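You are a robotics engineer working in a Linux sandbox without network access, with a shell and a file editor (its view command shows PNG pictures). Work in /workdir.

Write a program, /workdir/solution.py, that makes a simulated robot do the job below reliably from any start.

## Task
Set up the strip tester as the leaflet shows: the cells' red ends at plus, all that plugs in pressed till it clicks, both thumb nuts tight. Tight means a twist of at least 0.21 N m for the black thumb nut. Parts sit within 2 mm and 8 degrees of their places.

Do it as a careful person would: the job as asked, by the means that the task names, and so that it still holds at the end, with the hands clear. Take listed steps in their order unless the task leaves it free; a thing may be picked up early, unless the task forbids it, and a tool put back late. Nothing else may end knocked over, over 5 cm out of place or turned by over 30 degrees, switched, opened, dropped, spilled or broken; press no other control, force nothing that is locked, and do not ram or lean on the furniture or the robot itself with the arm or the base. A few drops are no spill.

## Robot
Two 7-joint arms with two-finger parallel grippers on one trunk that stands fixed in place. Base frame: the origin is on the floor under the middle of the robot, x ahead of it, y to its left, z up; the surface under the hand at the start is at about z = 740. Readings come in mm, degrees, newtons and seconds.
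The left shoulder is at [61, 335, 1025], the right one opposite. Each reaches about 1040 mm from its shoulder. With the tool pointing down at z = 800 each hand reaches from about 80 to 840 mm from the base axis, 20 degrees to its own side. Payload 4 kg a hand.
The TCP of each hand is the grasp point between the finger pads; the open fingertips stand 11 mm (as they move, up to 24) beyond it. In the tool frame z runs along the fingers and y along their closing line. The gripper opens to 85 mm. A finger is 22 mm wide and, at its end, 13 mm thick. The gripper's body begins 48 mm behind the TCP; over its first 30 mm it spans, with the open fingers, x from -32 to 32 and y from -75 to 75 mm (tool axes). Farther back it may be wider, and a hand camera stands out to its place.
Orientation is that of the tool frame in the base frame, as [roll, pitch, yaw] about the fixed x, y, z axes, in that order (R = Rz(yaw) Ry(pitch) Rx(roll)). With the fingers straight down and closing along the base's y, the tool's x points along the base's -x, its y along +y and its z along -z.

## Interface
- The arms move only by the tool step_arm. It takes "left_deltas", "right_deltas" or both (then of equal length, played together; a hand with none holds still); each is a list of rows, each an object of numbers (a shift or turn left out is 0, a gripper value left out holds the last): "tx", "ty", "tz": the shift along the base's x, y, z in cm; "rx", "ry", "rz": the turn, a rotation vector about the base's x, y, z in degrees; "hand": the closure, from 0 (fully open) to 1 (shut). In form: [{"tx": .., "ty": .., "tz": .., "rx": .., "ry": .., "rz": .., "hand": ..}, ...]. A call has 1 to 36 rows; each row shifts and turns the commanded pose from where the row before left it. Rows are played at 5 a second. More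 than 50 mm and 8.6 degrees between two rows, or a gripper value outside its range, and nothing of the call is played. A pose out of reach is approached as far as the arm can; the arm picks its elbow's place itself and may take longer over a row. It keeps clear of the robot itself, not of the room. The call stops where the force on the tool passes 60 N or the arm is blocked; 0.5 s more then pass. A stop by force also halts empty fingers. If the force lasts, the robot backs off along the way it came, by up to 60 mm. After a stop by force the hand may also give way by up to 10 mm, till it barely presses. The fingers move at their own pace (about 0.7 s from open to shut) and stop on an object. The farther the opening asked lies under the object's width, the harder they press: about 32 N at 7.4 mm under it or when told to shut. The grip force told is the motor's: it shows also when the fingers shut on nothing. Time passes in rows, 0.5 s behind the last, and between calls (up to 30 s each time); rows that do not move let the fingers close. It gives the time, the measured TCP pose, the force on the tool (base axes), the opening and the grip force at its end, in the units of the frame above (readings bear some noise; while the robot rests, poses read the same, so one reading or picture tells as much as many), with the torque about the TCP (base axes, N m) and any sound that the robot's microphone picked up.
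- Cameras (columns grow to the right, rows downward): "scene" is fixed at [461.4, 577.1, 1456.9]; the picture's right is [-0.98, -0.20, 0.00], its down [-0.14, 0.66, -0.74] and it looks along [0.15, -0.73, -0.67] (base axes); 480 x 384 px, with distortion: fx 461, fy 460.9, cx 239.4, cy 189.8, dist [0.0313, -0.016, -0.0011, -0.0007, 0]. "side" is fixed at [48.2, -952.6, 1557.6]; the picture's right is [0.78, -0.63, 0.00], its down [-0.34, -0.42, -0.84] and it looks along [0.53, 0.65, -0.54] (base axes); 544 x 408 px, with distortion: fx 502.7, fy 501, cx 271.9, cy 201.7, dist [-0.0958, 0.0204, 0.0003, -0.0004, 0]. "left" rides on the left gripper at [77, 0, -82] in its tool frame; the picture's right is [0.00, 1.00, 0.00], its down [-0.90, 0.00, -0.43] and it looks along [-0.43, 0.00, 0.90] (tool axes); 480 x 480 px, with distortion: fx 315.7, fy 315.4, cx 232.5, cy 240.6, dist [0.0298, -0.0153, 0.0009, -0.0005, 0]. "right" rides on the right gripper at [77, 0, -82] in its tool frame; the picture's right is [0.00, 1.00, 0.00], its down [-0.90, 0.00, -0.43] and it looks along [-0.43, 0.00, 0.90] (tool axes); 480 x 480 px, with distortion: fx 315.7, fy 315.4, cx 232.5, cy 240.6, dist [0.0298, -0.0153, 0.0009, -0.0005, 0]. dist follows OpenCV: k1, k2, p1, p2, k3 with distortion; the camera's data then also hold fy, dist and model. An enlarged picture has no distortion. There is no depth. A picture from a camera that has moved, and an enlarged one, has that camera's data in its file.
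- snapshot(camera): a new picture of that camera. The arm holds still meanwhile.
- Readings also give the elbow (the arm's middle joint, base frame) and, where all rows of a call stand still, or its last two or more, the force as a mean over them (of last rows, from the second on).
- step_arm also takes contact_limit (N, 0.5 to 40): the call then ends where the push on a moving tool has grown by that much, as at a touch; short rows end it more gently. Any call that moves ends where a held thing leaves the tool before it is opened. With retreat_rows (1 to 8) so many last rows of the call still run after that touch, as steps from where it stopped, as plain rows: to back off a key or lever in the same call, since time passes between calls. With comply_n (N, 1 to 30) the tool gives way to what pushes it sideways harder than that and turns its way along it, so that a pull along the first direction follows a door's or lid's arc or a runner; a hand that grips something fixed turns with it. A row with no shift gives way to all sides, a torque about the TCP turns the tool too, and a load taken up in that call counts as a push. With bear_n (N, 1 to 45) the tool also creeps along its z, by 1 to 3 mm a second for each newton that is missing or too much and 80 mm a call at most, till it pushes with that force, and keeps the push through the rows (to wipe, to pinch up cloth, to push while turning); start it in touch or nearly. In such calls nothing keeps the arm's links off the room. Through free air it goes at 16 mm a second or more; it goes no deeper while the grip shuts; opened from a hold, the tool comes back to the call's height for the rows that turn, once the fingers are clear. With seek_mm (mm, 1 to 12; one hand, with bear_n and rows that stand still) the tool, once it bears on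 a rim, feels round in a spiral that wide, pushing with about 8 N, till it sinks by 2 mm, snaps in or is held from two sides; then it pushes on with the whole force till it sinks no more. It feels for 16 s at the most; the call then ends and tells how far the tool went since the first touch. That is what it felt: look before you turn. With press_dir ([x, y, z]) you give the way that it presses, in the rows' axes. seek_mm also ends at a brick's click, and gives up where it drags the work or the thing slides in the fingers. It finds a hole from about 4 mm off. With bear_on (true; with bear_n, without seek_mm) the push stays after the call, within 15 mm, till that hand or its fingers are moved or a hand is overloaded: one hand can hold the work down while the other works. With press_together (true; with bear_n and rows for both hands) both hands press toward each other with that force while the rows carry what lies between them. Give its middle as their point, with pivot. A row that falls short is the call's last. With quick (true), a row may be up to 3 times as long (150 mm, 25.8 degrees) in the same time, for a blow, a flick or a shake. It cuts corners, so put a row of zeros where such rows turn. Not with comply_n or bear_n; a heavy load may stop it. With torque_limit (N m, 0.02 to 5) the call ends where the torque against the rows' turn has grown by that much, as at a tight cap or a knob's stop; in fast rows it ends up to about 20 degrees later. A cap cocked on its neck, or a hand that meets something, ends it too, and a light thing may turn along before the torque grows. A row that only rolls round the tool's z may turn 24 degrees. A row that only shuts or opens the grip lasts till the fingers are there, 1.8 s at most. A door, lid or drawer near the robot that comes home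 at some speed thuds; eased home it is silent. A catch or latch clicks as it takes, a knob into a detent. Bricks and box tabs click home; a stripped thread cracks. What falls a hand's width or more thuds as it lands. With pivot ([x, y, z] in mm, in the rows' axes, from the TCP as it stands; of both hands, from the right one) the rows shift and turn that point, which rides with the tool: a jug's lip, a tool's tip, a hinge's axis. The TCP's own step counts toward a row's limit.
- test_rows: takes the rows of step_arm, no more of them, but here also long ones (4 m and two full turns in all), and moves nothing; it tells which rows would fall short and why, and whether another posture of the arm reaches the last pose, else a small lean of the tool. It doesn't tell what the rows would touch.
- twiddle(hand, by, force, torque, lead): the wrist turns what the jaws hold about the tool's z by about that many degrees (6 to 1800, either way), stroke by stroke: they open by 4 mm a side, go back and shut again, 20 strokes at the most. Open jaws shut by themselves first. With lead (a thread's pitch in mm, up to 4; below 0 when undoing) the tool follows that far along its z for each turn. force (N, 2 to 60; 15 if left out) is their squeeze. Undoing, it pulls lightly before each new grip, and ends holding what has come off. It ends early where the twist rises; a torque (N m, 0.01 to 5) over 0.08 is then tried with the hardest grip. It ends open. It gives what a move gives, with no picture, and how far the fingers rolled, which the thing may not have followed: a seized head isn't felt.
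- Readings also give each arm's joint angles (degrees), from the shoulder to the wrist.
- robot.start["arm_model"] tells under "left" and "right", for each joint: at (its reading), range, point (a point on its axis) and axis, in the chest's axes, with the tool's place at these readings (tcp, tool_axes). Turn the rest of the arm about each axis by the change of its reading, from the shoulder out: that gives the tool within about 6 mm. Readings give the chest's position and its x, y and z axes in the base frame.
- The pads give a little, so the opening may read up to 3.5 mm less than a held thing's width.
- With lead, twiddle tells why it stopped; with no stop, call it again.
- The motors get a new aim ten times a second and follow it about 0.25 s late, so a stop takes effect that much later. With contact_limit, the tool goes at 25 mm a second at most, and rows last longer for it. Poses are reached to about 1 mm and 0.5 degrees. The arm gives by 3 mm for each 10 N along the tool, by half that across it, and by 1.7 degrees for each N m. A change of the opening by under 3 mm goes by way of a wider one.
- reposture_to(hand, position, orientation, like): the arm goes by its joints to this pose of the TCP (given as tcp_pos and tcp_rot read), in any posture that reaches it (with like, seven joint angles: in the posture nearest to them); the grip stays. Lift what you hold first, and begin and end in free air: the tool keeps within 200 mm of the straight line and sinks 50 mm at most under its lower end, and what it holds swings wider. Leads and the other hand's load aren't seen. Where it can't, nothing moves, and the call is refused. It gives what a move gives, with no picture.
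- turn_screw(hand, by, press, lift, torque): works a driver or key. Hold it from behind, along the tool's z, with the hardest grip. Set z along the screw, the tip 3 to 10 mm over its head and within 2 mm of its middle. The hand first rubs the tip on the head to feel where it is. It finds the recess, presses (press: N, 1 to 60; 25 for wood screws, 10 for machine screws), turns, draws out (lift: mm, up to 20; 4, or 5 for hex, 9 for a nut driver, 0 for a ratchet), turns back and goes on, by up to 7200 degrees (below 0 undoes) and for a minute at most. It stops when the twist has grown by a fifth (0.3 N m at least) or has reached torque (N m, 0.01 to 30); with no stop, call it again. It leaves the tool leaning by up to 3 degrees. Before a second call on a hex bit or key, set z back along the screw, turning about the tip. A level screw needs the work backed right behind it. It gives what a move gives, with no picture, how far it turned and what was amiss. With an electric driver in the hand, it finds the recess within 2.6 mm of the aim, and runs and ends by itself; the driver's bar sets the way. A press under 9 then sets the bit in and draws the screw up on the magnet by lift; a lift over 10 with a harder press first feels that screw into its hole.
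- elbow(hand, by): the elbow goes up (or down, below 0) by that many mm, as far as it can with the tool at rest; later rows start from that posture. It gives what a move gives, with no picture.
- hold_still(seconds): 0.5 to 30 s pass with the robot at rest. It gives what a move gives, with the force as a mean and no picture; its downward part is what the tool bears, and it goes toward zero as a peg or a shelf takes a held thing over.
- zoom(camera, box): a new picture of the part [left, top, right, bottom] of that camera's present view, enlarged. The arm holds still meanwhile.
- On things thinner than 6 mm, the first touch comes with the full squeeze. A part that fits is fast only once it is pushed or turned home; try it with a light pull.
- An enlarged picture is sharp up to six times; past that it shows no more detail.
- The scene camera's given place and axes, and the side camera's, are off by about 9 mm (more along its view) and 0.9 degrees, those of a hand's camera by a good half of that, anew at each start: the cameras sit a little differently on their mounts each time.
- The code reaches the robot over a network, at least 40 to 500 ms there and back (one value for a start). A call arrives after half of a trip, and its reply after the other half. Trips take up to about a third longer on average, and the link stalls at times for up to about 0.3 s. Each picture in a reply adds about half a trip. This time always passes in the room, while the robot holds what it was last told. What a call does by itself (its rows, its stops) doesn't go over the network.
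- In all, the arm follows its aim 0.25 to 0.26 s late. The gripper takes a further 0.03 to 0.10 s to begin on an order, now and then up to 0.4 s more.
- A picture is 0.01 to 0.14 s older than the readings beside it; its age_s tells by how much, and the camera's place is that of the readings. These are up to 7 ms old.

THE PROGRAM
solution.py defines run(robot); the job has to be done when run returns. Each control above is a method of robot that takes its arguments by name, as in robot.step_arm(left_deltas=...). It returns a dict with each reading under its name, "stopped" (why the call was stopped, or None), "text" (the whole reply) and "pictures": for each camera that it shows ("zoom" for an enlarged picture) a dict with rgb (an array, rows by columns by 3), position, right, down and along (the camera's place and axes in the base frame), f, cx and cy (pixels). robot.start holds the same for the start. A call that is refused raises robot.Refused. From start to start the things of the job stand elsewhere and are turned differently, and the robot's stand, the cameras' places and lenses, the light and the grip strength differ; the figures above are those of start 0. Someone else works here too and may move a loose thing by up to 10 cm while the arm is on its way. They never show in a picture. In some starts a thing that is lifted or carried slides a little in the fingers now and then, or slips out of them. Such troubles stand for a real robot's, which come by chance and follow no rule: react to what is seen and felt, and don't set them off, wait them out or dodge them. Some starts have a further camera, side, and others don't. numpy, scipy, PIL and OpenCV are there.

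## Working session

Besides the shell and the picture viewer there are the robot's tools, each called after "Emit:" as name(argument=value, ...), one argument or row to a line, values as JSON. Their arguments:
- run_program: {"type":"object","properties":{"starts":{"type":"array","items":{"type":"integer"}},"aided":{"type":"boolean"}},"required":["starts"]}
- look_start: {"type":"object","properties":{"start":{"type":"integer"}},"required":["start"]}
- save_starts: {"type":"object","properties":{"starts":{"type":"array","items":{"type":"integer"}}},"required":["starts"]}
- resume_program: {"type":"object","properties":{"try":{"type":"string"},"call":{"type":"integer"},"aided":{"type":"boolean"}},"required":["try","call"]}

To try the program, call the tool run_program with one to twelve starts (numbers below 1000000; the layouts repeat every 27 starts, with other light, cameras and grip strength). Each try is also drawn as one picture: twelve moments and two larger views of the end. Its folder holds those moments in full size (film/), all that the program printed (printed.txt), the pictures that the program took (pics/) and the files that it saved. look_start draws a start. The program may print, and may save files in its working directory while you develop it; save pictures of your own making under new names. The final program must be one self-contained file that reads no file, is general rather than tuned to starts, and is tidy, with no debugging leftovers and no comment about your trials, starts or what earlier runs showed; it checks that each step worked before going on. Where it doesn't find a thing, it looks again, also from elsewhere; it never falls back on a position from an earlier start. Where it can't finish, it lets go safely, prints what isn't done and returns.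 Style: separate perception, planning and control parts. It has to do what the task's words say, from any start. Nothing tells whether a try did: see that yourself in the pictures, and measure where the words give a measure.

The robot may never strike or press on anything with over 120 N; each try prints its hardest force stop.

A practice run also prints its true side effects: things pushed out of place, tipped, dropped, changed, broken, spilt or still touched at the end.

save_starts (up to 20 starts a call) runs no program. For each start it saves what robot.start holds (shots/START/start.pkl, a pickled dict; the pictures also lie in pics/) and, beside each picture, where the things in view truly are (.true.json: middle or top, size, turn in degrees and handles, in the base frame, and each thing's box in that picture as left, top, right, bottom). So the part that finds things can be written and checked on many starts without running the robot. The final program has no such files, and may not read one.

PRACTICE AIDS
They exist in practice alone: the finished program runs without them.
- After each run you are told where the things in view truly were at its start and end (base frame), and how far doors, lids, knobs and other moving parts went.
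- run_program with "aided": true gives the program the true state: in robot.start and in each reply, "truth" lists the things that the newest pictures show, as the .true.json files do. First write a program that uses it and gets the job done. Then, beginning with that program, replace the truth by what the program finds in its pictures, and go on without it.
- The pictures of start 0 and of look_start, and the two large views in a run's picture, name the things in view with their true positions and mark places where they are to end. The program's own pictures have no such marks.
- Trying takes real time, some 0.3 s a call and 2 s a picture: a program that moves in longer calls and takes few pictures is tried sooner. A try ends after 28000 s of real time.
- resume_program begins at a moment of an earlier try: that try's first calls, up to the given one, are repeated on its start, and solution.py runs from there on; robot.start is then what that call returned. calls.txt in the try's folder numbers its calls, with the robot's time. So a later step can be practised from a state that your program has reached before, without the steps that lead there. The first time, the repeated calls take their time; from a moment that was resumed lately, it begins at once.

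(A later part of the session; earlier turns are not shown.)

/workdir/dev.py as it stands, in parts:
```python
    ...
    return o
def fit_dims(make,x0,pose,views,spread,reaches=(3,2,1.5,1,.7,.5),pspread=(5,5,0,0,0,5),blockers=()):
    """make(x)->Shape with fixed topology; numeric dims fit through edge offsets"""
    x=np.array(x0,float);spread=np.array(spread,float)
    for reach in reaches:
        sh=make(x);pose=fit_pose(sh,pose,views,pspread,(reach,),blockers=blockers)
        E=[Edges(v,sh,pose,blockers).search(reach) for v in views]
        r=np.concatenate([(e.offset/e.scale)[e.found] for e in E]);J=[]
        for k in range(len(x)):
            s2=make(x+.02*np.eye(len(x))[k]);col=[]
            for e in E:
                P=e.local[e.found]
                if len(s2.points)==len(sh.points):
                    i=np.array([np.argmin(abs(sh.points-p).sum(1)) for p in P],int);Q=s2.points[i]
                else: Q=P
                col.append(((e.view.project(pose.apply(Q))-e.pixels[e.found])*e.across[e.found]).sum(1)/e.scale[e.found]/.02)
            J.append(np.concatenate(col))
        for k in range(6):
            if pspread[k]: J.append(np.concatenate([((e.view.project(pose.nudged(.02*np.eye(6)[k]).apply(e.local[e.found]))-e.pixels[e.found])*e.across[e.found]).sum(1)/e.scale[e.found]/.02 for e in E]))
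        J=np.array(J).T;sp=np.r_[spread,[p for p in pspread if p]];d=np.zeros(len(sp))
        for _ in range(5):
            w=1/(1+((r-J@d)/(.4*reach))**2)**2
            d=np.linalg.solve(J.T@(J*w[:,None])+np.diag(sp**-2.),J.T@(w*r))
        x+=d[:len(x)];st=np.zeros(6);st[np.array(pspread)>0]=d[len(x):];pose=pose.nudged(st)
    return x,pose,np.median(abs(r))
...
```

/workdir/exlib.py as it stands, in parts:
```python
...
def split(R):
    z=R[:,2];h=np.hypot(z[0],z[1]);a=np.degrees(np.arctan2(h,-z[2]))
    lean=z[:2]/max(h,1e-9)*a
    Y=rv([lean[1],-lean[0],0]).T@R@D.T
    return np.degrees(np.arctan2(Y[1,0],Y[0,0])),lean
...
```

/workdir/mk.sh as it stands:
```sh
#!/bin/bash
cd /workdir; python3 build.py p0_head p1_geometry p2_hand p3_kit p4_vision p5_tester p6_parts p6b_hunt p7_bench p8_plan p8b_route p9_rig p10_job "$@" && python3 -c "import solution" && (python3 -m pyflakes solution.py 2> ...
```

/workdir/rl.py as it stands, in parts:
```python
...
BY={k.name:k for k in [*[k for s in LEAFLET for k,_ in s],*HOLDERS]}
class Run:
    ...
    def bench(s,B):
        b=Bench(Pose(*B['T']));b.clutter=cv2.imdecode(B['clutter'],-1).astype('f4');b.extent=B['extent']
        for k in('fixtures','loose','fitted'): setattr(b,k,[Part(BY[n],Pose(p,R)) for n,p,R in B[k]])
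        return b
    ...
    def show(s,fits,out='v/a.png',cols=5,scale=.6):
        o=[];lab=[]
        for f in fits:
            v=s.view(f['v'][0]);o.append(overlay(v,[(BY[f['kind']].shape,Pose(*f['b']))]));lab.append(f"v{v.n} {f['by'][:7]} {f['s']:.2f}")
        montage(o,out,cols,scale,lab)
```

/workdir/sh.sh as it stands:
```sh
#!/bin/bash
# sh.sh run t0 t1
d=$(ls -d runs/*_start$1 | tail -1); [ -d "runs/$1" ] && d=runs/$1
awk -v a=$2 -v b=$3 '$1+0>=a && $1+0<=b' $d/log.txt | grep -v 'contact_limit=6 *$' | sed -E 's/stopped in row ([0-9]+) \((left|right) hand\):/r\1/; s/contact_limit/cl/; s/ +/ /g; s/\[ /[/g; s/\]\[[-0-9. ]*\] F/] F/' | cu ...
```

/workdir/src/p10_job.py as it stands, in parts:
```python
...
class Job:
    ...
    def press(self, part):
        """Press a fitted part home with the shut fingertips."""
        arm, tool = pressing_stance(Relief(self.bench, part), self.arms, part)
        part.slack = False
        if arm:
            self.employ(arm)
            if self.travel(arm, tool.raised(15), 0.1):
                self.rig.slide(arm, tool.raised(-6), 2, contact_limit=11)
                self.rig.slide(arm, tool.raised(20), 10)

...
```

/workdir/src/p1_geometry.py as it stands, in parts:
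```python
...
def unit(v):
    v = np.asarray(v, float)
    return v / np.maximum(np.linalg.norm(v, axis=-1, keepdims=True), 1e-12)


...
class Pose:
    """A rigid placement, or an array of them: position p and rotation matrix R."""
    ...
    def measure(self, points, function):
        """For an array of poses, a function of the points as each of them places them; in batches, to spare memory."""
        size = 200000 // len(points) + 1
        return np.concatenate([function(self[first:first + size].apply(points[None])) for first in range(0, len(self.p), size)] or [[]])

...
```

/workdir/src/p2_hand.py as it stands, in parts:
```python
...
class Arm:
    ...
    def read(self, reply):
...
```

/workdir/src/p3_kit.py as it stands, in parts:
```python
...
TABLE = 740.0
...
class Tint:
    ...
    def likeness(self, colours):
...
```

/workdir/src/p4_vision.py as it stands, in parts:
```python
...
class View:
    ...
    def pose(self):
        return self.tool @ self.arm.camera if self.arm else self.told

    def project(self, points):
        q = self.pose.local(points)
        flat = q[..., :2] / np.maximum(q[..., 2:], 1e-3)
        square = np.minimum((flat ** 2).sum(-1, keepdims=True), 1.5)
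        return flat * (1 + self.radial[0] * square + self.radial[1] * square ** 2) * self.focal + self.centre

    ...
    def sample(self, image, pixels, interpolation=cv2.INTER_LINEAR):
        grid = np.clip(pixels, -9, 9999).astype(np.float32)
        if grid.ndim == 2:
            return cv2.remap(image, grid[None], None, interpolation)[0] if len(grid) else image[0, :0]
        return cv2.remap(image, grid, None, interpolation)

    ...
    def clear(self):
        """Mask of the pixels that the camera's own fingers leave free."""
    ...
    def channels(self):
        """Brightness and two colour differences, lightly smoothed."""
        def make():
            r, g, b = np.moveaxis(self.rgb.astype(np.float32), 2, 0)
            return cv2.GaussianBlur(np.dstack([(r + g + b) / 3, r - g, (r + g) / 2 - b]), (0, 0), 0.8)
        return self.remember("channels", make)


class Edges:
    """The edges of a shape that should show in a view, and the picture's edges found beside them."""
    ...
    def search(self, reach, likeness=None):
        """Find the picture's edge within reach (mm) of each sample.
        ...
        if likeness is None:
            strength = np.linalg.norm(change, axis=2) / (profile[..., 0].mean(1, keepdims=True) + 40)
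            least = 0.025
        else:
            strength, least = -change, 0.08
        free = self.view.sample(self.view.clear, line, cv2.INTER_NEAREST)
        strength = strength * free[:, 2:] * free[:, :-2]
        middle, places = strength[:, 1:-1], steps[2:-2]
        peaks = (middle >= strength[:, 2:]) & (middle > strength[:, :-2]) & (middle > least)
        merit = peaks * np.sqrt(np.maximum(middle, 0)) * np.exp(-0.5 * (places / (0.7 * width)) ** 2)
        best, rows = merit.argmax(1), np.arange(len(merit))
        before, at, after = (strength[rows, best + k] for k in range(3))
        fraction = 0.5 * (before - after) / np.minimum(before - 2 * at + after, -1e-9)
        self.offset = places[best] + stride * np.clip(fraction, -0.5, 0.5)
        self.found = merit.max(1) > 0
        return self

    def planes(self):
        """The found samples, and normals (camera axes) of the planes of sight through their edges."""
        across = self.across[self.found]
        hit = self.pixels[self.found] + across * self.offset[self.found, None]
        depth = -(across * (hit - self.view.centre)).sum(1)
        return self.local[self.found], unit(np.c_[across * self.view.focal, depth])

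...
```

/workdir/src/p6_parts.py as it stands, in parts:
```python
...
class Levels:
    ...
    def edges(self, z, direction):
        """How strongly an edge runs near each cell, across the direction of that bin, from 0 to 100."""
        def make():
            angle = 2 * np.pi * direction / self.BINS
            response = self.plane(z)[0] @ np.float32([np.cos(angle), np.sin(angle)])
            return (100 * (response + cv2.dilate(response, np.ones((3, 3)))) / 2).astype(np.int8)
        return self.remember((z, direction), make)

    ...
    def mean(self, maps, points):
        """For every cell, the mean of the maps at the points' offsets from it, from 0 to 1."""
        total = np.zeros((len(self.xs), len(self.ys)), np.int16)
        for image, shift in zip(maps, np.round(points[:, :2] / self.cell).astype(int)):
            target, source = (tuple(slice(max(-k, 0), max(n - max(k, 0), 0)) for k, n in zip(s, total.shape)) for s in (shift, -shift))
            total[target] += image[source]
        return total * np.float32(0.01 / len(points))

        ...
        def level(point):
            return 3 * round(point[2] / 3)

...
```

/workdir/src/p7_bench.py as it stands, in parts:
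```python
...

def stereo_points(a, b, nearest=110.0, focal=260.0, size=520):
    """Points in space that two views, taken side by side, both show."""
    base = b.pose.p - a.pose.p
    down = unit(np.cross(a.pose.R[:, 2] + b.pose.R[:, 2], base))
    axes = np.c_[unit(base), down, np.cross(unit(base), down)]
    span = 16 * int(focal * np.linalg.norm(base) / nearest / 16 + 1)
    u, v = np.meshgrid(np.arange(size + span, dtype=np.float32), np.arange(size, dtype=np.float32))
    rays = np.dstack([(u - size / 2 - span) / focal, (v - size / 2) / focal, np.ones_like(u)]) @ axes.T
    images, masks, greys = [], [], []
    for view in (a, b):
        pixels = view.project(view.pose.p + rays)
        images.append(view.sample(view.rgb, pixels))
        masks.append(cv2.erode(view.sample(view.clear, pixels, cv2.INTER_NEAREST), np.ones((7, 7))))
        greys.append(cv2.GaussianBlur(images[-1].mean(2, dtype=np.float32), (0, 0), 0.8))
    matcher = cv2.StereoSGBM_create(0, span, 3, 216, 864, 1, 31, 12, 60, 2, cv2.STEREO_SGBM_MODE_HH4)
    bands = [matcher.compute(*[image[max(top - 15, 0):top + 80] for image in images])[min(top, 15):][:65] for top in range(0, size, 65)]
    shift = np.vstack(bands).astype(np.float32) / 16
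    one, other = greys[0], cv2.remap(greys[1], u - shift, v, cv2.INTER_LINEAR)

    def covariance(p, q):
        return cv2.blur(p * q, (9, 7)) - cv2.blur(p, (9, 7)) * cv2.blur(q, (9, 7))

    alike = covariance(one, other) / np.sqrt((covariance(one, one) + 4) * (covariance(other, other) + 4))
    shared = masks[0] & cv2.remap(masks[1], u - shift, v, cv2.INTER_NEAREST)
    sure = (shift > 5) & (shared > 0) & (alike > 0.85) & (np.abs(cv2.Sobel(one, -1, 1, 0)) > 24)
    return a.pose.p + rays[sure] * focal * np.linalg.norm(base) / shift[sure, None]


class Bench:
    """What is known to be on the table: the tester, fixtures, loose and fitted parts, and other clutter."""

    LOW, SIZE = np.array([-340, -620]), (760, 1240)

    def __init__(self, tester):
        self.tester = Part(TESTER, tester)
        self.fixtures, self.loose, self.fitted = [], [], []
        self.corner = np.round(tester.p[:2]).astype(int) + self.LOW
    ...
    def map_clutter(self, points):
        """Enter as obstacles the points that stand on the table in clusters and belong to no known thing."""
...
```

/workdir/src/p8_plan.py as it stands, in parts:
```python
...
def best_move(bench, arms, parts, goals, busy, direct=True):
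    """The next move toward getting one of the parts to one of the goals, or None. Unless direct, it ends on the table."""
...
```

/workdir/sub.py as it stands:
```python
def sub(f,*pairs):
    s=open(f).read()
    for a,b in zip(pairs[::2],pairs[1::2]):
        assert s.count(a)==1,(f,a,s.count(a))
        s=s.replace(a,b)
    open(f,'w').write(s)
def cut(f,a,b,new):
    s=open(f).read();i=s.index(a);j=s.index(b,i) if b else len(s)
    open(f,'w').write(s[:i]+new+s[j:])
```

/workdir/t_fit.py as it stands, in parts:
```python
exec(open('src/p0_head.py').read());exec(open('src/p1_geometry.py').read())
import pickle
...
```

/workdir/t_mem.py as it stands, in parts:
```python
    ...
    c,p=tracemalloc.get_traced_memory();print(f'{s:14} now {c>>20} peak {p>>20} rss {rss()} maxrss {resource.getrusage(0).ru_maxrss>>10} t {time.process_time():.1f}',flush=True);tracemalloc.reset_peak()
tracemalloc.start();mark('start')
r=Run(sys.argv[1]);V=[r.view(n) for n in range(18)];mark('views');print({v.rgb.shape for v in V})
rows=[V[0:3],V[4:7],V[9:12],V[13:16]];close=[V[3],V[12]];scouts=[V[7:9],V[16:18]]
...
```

```bash
cd /workdir && grep -n 'likeness' src/p4_vision.py | head; grep -n 'likeness=\|outline_only\|fit_pose(' src/p*.py | cut -c1-170; cat > t_mem2.py <<'EOF'
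exec(open('rl.py').read())
import resource,tracemalloc,time
tracemalloc.start()
r=Run(sys.argv[1]);A=list(r.arms.values())
PK={}
def wrapf(name):
    f=globals()[name]
    def g(*a,**k):
        c=tracemalloc.get_traced_memory()[0];tracemalloc.reset_peak();t=time.process_time();x=f(*a,**k);p=tracemalloc.get_traced_memory()[1]
        o=PK.get(name,(0,0,0));PK[name]=(max(o[0],(p-c)>>20),max(o[1],p>>20),round(o[2]+time.process_time()-t,1));return x
    globals()[name]=g
for n in 'stances loose_holds rest_poses with_crowding fetching_move pinch_grasps'.split(): wrapf(n)
for n in map(int,sys.argv[2:]):
    p=r.L['plans'][n];b=r.bench(p['bench']);k=BY[p['kind']];PK.clear()
    m=best_move(b,A,[q for q in b.loose if q.kind is k],[Pose(*g) for g in p['goals']],None);print(k.name,round(m.cost,1),PK,resource.getrusage(0).ru_maxrss>>10)
EOF
export OMP_NUM_THREADS=1 OPENBLAS_NUM_THREADS=1; python3 t_mem2.py 166 14 6
```

```text
115:    def search(self, reach, likeness=None):
118:        With likeness, an image that is high on the thing, only its falling edges count.
126:        image = self.view.channels if likeness is None else likeness
129:        if likeness is None:
157:def fit_pose(shape, pose, views, spread, reaches, axes=np.eye(3), blockers=(), likeness=None):
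168:            edges = Edges(view, shape, pose, blockers, likeness is not None)
169:            local, normal = edges.search(reach, likeness and likeness(view)).planes()
src/p4_vision.py:92:    def __init__(self, view, shape, pose, blockers=(), outline_only=False):
src/p4_vision.py:96:        if outline_only:
src/p4_vision.py:115:    def search(self, reach, likeness=None):
src/p4_vision.py:157:def fit_pose(shape, pose, views, spread, reaches, axes=np.eye(3), blockers=(), likeness=None):
src/p6_parts.py:197:    part = Part(part.kind, fit_pose(shape, part.pose, views, spread, reaches, axes, blockers))
src/p6_parts.py:209:    pose = fit_pose(kind.shape, part.pose, views, free, (4, 3, 2, 1.5) if propped else (2, 1.5), blockers=blockers)
src/p6b_hunt.py:169:        pose = fit_pose(shape, tool @ guess, [view], [across, 0.3, along, 0.5, swing, 0.5], (1.5, 1, 0.7), axes)
spacer sleeve 0.7 {'pinch_grasps': (108, 161, 1.0), 'with_crowding': (11, 68, 6.0), 'stances': (15, 68, 6.6)} 266
probe block 16.0 {'pinch_grasps': (37, 90, 2.4), 'with_crowding': (13, 99, 8.8), 'stances': (11, 99, 5.9), 'rest_poses': (12, 66, 0.4), 'loose_holds': (1, 27, 0.0), 'fetching_move': (71, 92, 24.0)} 266
```

```bash
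cd /workdir && cat > /tmp/e.py <<'EOF'
exec(open('sub.py').read())
sub('src/p1_geometry.py','200000 // len','60000 // len')
sub('src/p4_vision.py','''        """Brightness and two colour differences, lightly smoothed."""''','''        """Brightness and two colour differences, lightly smoothed, in fortieths of a grey level."""''',
'''            return cv2.GaussianBlur(np.dstack([(r + g + b) / 3, r - g, (r + g) / 2 - b]), (0, 0), 0.8)
''','''            return np.int16(40 * cv2.GaussianBlur(np.dstack([(r + g + b) / 3, r - g, (r + g) / 2 - b]), (0, 0), 0.8))
''','blockers=(), outline_only=False):','blockers=()):','''        if outline_only:
            index, rim = index[rim], rim[rim]
''','','''    def search(self, reach, likeness=None):
        """Find the picture's edge within reach (mm) of each sample.

        With likeness, an image that is high on the thing, only its falling edges count.
        """
''','''    def search(self, reach):
        """Find the picture's edge within reach (mm) of each sample."""
''','''        image = self.view.channels if likeness is None else likeness
        profile = np.mean([self.view.sample(image, line + k * self.along[:, None]) for k in (-1.5, 0, 1.5)], 0)
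        change = profile[:, 2:] - profile[:, :-2]
        if likeness is None:
            strength = np.linalg.norm(change, axis=2) / (profile[..., 0].mean(1, keepdims=True) + 40)
            least = 0.025
        else:
            strength, least = -change, 0.08
''','''        profile = np.mean([self.view.sample(self.view.channels, line + k * self.along[:, None]) for k in (-1.5, 0, 1.5)], 0) / 40
        strength = np.linalg.norm(profile[:, 2:] - profile[:, :-2], axis=2) / (profile[..., 0].mean(1, keepdims=True) + 40)
''','(middle > least)','(middle > 0.025)','blockers=(), likeness=None):','blockers=()):','''            edges = Edges(view, shape, pose, blockers, likeness is not None)
            local, normal = edges.search(reach, likeness and likeness(view)).planes()
''','''            local, normal = Edges(view, shape, pose, blockers).search(reach).planes()
''')
cut('src/p7_bench.py','def stereo_points','class Bench','''def stereo_points(a, b, nearest=110.0, focal=260.0, size=520, band=65, margin=15):
    """Points in space that two views, taken side by side, both show. They are matched in overlapping bands of rows."""
    base = b.pose.p - a.pose.p
    down = unit(np.cross(a.pose.R[:, 2] + b.pose.R[:, 2], base))
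    axes = np.c_[unit(base), down, np.cross(unit(base), down)]
    span = 16 * int(focal * np.linalg.norm(base) / nearest / 16 + 1)
    matcher = cv2.StereoSGBM_create(0, span, 3, 216, 864, 1, 31, 12, 60, 2, cv2.STEREO_SGBM_MODE_HH4)

    def covariance(p, q):
        return cv2.blur(p * q, (9, 7)) - cv2.blur(p, (9, 7)) * cv2.blur(q, (9, 7))

    def points_in(top):
        u, v = np.float32(np.meshgrid(np.arange(size + span), np.arange(band + 2 * margin)))
        rays = np.dstack([(u - size / 2 - span) / focal, (v + top - margin - size / 2) / focal, np.ones_like(u)]) @ axes.T
        images, masks, greys = [], [], []
        for view in (a, b):
            pixels = view.project(view.pose.p + rays)
            images.append(view.sample(view.rgb, pixels))
            masks.append(cv2.erode(view.sample(view.clear, pixels, cv2.INTER_NEAREST), np.ones((7, 7))))
            greys.append(cv2.GaussianBlur(images[-1].mean(2, dtype=np.float32), (0, 0), 0.8))
        shift = matcher.compute(*images).astype(np.float32) / 16
        one, other = greys[0], cv2.remap(greys[1], u - shift, v, cv2.INTER_LINEAR)
        alike = covariance(one, other) / np.sqrt((covariance(one, one) + 4) * (covariance(other, other) + 4))
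        shared = masks[0] & cv2.remap(masks[1], u - shift, v, cv2.INTER_NEAREST)
        sure = (shift > 5) & (shared > 0) & (alike > 0.85) & (np.abs(cv2.Sobel(one, -1, 1, 0)) > 24)
        sure[:margin] = sure[-margin:] = False
        return a.pose.p + rays[sure] * focal * np.linalg.norm(base) / shift[sure, None]

    return np.vstack([points_in(top) for top in range(0, size, band)])


''')
EOF
python3 /tmp/e.py; cat > t_cl.py <<'EOF'
exec(open('rl.py').read())
out=[]
for st in sys.argv[1:]:
    r=Run(st);V=[r.view(n) for n in range(18)]
    rows=[V[0:3],V[4:7],V[9:12],V[13:16]];scouts=[V[7:9],V[16:18]]
    old=r.bench(r.L['plans'][0]['bench']);c0=old.clutter.copy();old.clutter=np.zeros(old.SIZE,'f4')
    old.map_clutter(np.vstack([stereo_points(a, b) for row in rows + scouts for a, b in zip(row, row[1:])]))
    im=np.hstack([np.clip(c-TABLE,0,250) for c in(c0,old.clutter)])[::-2,::-2].astype('u1');out.append(cv2.applyColorMap(im,cv2.COLORMAP_TURBO))
cv2.imwrite('v/a.png',np.vstack(out))
EOF
export OMP_NUM_THREADS=1 OPENBLAS_NUM_THREADS=1; sed -i 's/^tracemalloc.start();//; s/^print(sorted((p.kind.name.*/print(np.round(sorted(p.score for p in bench.loose),2))/; s/^r=Run(sys.argv\[1\]);V=\[r.view(n) for n in range(18)\];/&r.L["views"]=r.L["views"][:50];/' t_mem.py; (python3 t_cl.py 166 181 &) ; python3 t_mem.py 166
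```

```text
start          now 0 peak 0 rss 89 maxrss 89 t 1.9
views          now 0 peak 0 rss 118 maxrss 118 t 2.0
{(480, 480, 3)}
calibrate      now 0 peak 0 rss 145 maxrss 144 t 4.4
parts          now 0 peak 0 rss 236 maxrss 265 t 42.9
[0.62 0.68 0.71 0.73 0.73 0.74 0.74 0.77 0.77 0.78 0.79 0.79 0.8  0.81 0.84 0.85 0.85 0.88 0.89 0.9 ]
holders        now 0 peak 0 rss 236 maxrss 265 t 46.8
clutter        now 0 peak 0 rss 262 maxrss 290 t 66.3
plan be block  now 0 peak 0 rss 262 maxrss 290 t 70.4
plan be block  now 0 peak 0 rss 263 maxrss 290 t 93.6
plan end stop  now 0 peak 0 rss 263 maxrss 290 t 96.7
plan le strip  now 0 peak 0 rss 264 maxrss 290 t 101.4
plan r sleeve  now 0 peak 0 rss 264 maxrss 290 t 107.4
hunt be block  now 0 peak 0 rss 263 maxrss 290 t 129.6
hunt be block  now 0 peak 0 rss 264 maxrss 290 t 143.5
hunt be block  now 0 peak 0 rss 264 maxrss 290 t 154.5
```

View /workdir/v/a.png

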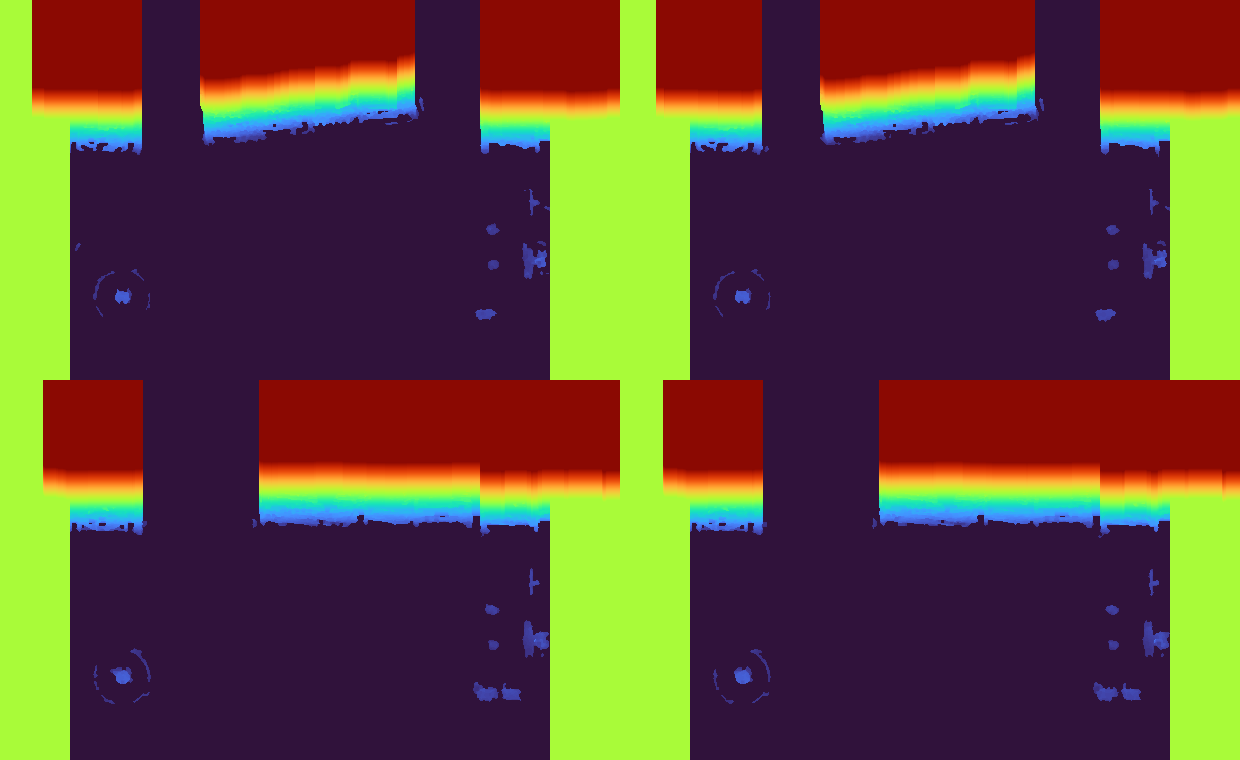

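```bash
cd /workdir && ./sh.sh 181 176 202 175; echo; ./sh.sh 182 1020 1240 175 | grep -v '\. travel'
```

```text
 179.0 . travel L 36 [761.0 61.5 834.1] y90 l[0 -20] e [2.5 -0.4 -2.0] 0.3 F [-1.2 0.0 -0.6] T [-4 3 -1] w30.0/35 sw7 12,74,-3,18,-17,83,78 
 179.0 ~ inhand probe block v28 s0.96 [0.4 0.0 0.0][-0.0 -1.3 0.1]
 179.0 INSERT L <probe block [-3.2 0.0 23.8] t159 h-90 s0.96> [758.5 62.8 810.8] [758.6 57.1 775.0]
 183.2 . slide L 4 [758.1 64.6 822.9] y90 l[0 -21] e [-0.4 1.8 1.1] 0.2 F [0.5 0.3 -0.1] T [1 -4 -1] w30.0/35 sw7 cl=4 
 186.2 . lower L 8 [759.0 62.9 811.2] y90 l[0 -21] e [0.5 0.1 3.4] 0.1 F [0.8 0.1 -5.2] T [-14 -10 -2] w30.0/34 sw6 cl=4 STOP:r8 TOUCH HEARD:snap
 186.2 insert -> True
 189.1 . release L 4 [758.9 62.0 828.7] y90 l[0 -21] e [-0.0 -0.9 2.5] 0.2 F [0.4 -0.5 -0.4] T [-3 3 0] w47.9/0 sw6 HEARD:pop
 192.4 . travel L 5 [758.5 84.5 895.5] y90 l[0 -21] e [0.2 0.0 3.7] 0.1 F [0.2 -0.1 0.4] T [1 -2 1] w47.9/0 sw7 10,71,-4,16,-17,89,78 
 192.4 ~ sight probe block v29 s1.00 c1.00 [0.1 0.2 0.0][-0.0 0.0 -0.2]
 192.4 PRESS <probe block [758.6 57.1 787.5] t0 h-0 s1.00>
 201.8 . travel L 22 [756.3 58.5 837.1] y165 l[9 -3] e [-0.4 0.9 -3.8] 0.5 F [1.1 0.5 0.1] T [2 2 1] w0.0/26 sw13 26,66,18,34,-16,71,-1 

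1020.3 . lower L 8 [631.0 113.9 810.4] y-90 l[0 -1] e [-0.2 -2.1 6.0] 0.3 F [1.2 -1.2 0.0] T [-2 0 1] w14.7/38 sw37 cl=4 STOP:r8 TOUCH
1023.6 . seek L 3 [631.2 114.1 805.7] y-90 l[0 -1] e [0.2 0.2 -4.7] 0.6 F [1.3 -0.8 0.5] T [1 -3 1] w14.7/38 sw37 bear_n=10 seek_mm=4 STOP:r3 it sank and bears again, or is he
1025.9 . slide L 5 [631.2 114.1 805.7] y-90 l[0 -1] e [0.0 0.0 4.0] 0.2 F [-1.0 -0.4 5.2] T [7 -3 -2] w14.7/38 sw37 cl=8 
1025.9 insert -> True
1028.4 . release L 4 [630.8 114.3 818.6] y-90 l[0 -1] e [-0.4 0.2 -0.6] 0.2 F [0.4 0.4 -0.4] T [0 -4 2] w31.7/0 sw36 
1031.2 ~ sight cell v64 s0.55 c0.41 [0.3 -0.6 0.0][-0.0 0.0 -0.1]
1031.2 VERIFY <cell [631.1 115.3 784.0] t0 h-90 s1.00>
1049.5 ~ verify cell v65 s0.81 c0.82 [0.3 -0.4 1.0][0.0 -0.3 -0.2]
1049.5 verify -> True
1049.5 plan#15 18.7s
1049.5 TAKE <move 16.1 L <cell [541.9 -164.3 743.7] t2 h-180 s0.54> pick [542.0 -161.1 766.3] y90 l[0 -15] w52 to None STAGE>
1076.6 ~ sight cell v69 s0.50 c0.82 [0.4 -0.1 -0.0][-0.0 -0.0 0.0]
1076.6 EXAMINE <cell [542.4 -164.4 743.7] t2 h-180 s0.50>
1092.7 hunt#0 v70+4 r12 8s <cell [542.9 -160.6 747.0] t30 h-174 s0.92>
1092.7 examine -> True
1092.7 take -> None
1092.7 plan#16 18.8s
1092.7 TAKE <move 15.3 L <cell [542.9 -160.6 747.0] t30 h-174 s0.92> pick [541.7 -149.6 768.8] y96 l[2 -15] w50 to None STAGE>
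1124.6 ~ sight cell v74 s0.89 c1.00 [0.0 0.0 0.0][0.0 -0.0 -0.1]
1130.6 . slide L 5 [540.8 -149.2 767.9] y96 l[1 -15] e [-1.0 0.4 -0.9] 0.2 F [0.6 -0.6 -0.4] T [-2 2 -1] w63.2/0 sw2 cl=5 
1132.8 . take L 1 [543.2 -151.3 775.7] y96 l[1 -15] e [1.8 -1.9 7.2] 0.5 F [0.1 -0.6 -0.2] T [0 -2 0] w0.0/28 sw3 STOP:r1 the held thing left the tool; the commanded pose is n
1135.6 . release L 4 [542.9 -149.3 795.1] y96 l[2 -15] e [0.8 0.3 1.5] 0.1 F [-0.6 0.0 0.0] T [4 -1 5] w63.4/0 sw1 
1135.6 SEARCH cell [543.0 -160.5 747.0]
1135.6 SCAN [543.0 -160.5 760.0]
1152.0 hunt#1 v75+4 r160 25s <cell [554.5 -163.5 746.8] t3 h-176 s0.65>
1152.0 EXAMINE <cell [554.5 -163.5 746.8] t3 h-176 s0.65>
1196.6 hunt#2 v79+4 r12 9s <cell [555.8 -162.6 747.0] t60 h-175 s0.91>
1196.6 examine -> True
1196.6 take -> None
1196.6 plan#17 2.5s
1196.6 TAKE <move 8.0 L <cell [555.8 -162.6 747.0] t60 h-175 s0.91> pick [555.3 -156.6 769.6] y-175 l[1 -15] w14 to [631.0 49.3 784.0] fit>
1215.9 ~ sight cell v83 s0.87 c1.00 [-1.3 -0.7 0.0][0.0 -0.0 0.2]
1222.3 . slide L 6 [553.6 -157.3 770.6] y-175 l[1 -15] e [-0.4 -0.0 1.0] 0.1 F [0.2 -0.7 0.9] T [0 3 0] w19.5/0 sw1 cl=5 
1224.2 . take L 1 [553.6 -156.8 770.6] y-175 l[1 -15] e [-0.3 0.5 0.6] 0.1 F [-0.2 1.3 -0.3] T [-4 -2 3] w13.3/37 sw1 
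1226.3 . slide L 3 [554.7 -158.1 775.5] y-175 l[1 -15] e [0.9 -1.0 -0.7] 0.1 F [-0.1 -0.6 0.5] T [2 0 -2] w13.3/38 sw0 cl=12 
1228.3 . slide L 3 [554.7 -157.7 797.3] y-175 l[1 -15] e [0.6 -0.2 -0.6] 0.0 F [-0.1 -0.3 -0.2] T [-5 0 -3] w13.3/38 sw1 
1228.3 take -> <cell [0.3 0.2 24.5] t0 h-180 s0.87>
1228.3 FIT L <cell [0.3 0.2 24.5] t0 h-180 s0.87> [631.0 49.3 784.0]
1234.2 ~ inhand cell v84 s1.00 [0.2 -0.0 0.1][0.0 1.8 0.2]
1234.2 INSERT L <cell [0.5 -0.0 24.6] t2 h-180 s1.00> [631.0 49.5 808.6] [631.0 49.3 784.0]
1237.9 . slide L 4 [631.2 47.5 823.6] y-90 l[0 -2] e [0.2 -2.0 0.0] 0.6 F [-0.6 -0.7 -0.9] T [2 -2 -2] w13.3/38 sw20 cl=4 
```

```bash
cd /workdir && ./sh.sh 181 202 209 175; for d in runs/01[6-9]* runs/02[0-3]*; do [ -f $d/log.txt ] && awk -v d=$d '/HEARD:pop/{print d, $1, $3, "POP"} / PRESS /{p=1} p&&/HEARD:snap/{print "   snap", $1} / TAKE /{p=0}' $d/log.txt; done
```

```text
 205.4 . slide L 9 [755.5 56.6 824.2] y165 l[10 -3] e [-1.2 -1.0 4.3] 0.4 F [-0.3 0.1 3.0] T [-1 0 -1] w0.0/25 sw14 cl=11 HEARD:snap
 207.6 . slide L 3 [755.8 57.3 845.0] y165 l[10 -2] e [-0.9 -0.3 -0.9] 0.4 F [0.0 -0.2 0.7] T [0 3 0] w0.0/26 sw14 
 207.6 plan#2 1.2s
 207.6 TAKE <move 3.6 L <probe block [452.0 -42.2 752.5] t0 h78 s0.79> pick [444.3 -40.6 775.5] y168 l[10 -2] w30 to [758.6 78.1 775.0] fit>
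runs/017_start114 179.7 slide POP
runs/017_start114 191.3 slide POP
runs/017_start132 419.7 seek POP
   snap 474.1
runs/017_start132 509.8 seek POP
   snap 557.1
runs/017_start132 592.8 seek POP
   snap 645.3
runs/017_start132 681.2 seek POP
   snap 726.6
runs/017_start132 762.4 seek POP
   snap 806.3
runs/017_start132 842.1 seek POP
   snap 887.2
runs/017_start132 923.4 seek POP
   snap 976.3
runs/020_start162 677.6 seek POP
   snap 688.5
runs/020_start186 572.2 seek POP
runs/022_start166 174.2 slide POP
   snap 189.4
runs/022_start166 448.3 slide POP
   snap 482.3
runs/023_start181 189.1 release POP
   snap 205.4
```

```bash
cd /workdir && sed -i 's/self.rig.slide(arm, tool.raised(-6), 2, contact_limit=11)/self.rig.slide(arm, tool.raised(-8), 2, contact_limit=11)/' src/p10_job.py && ./mk.sh x_debug; tail -n 2 /tmp/mon.txt
```

```text
tail: cannot open '/tmp/mon.txt' for reading: No such file or directory
```

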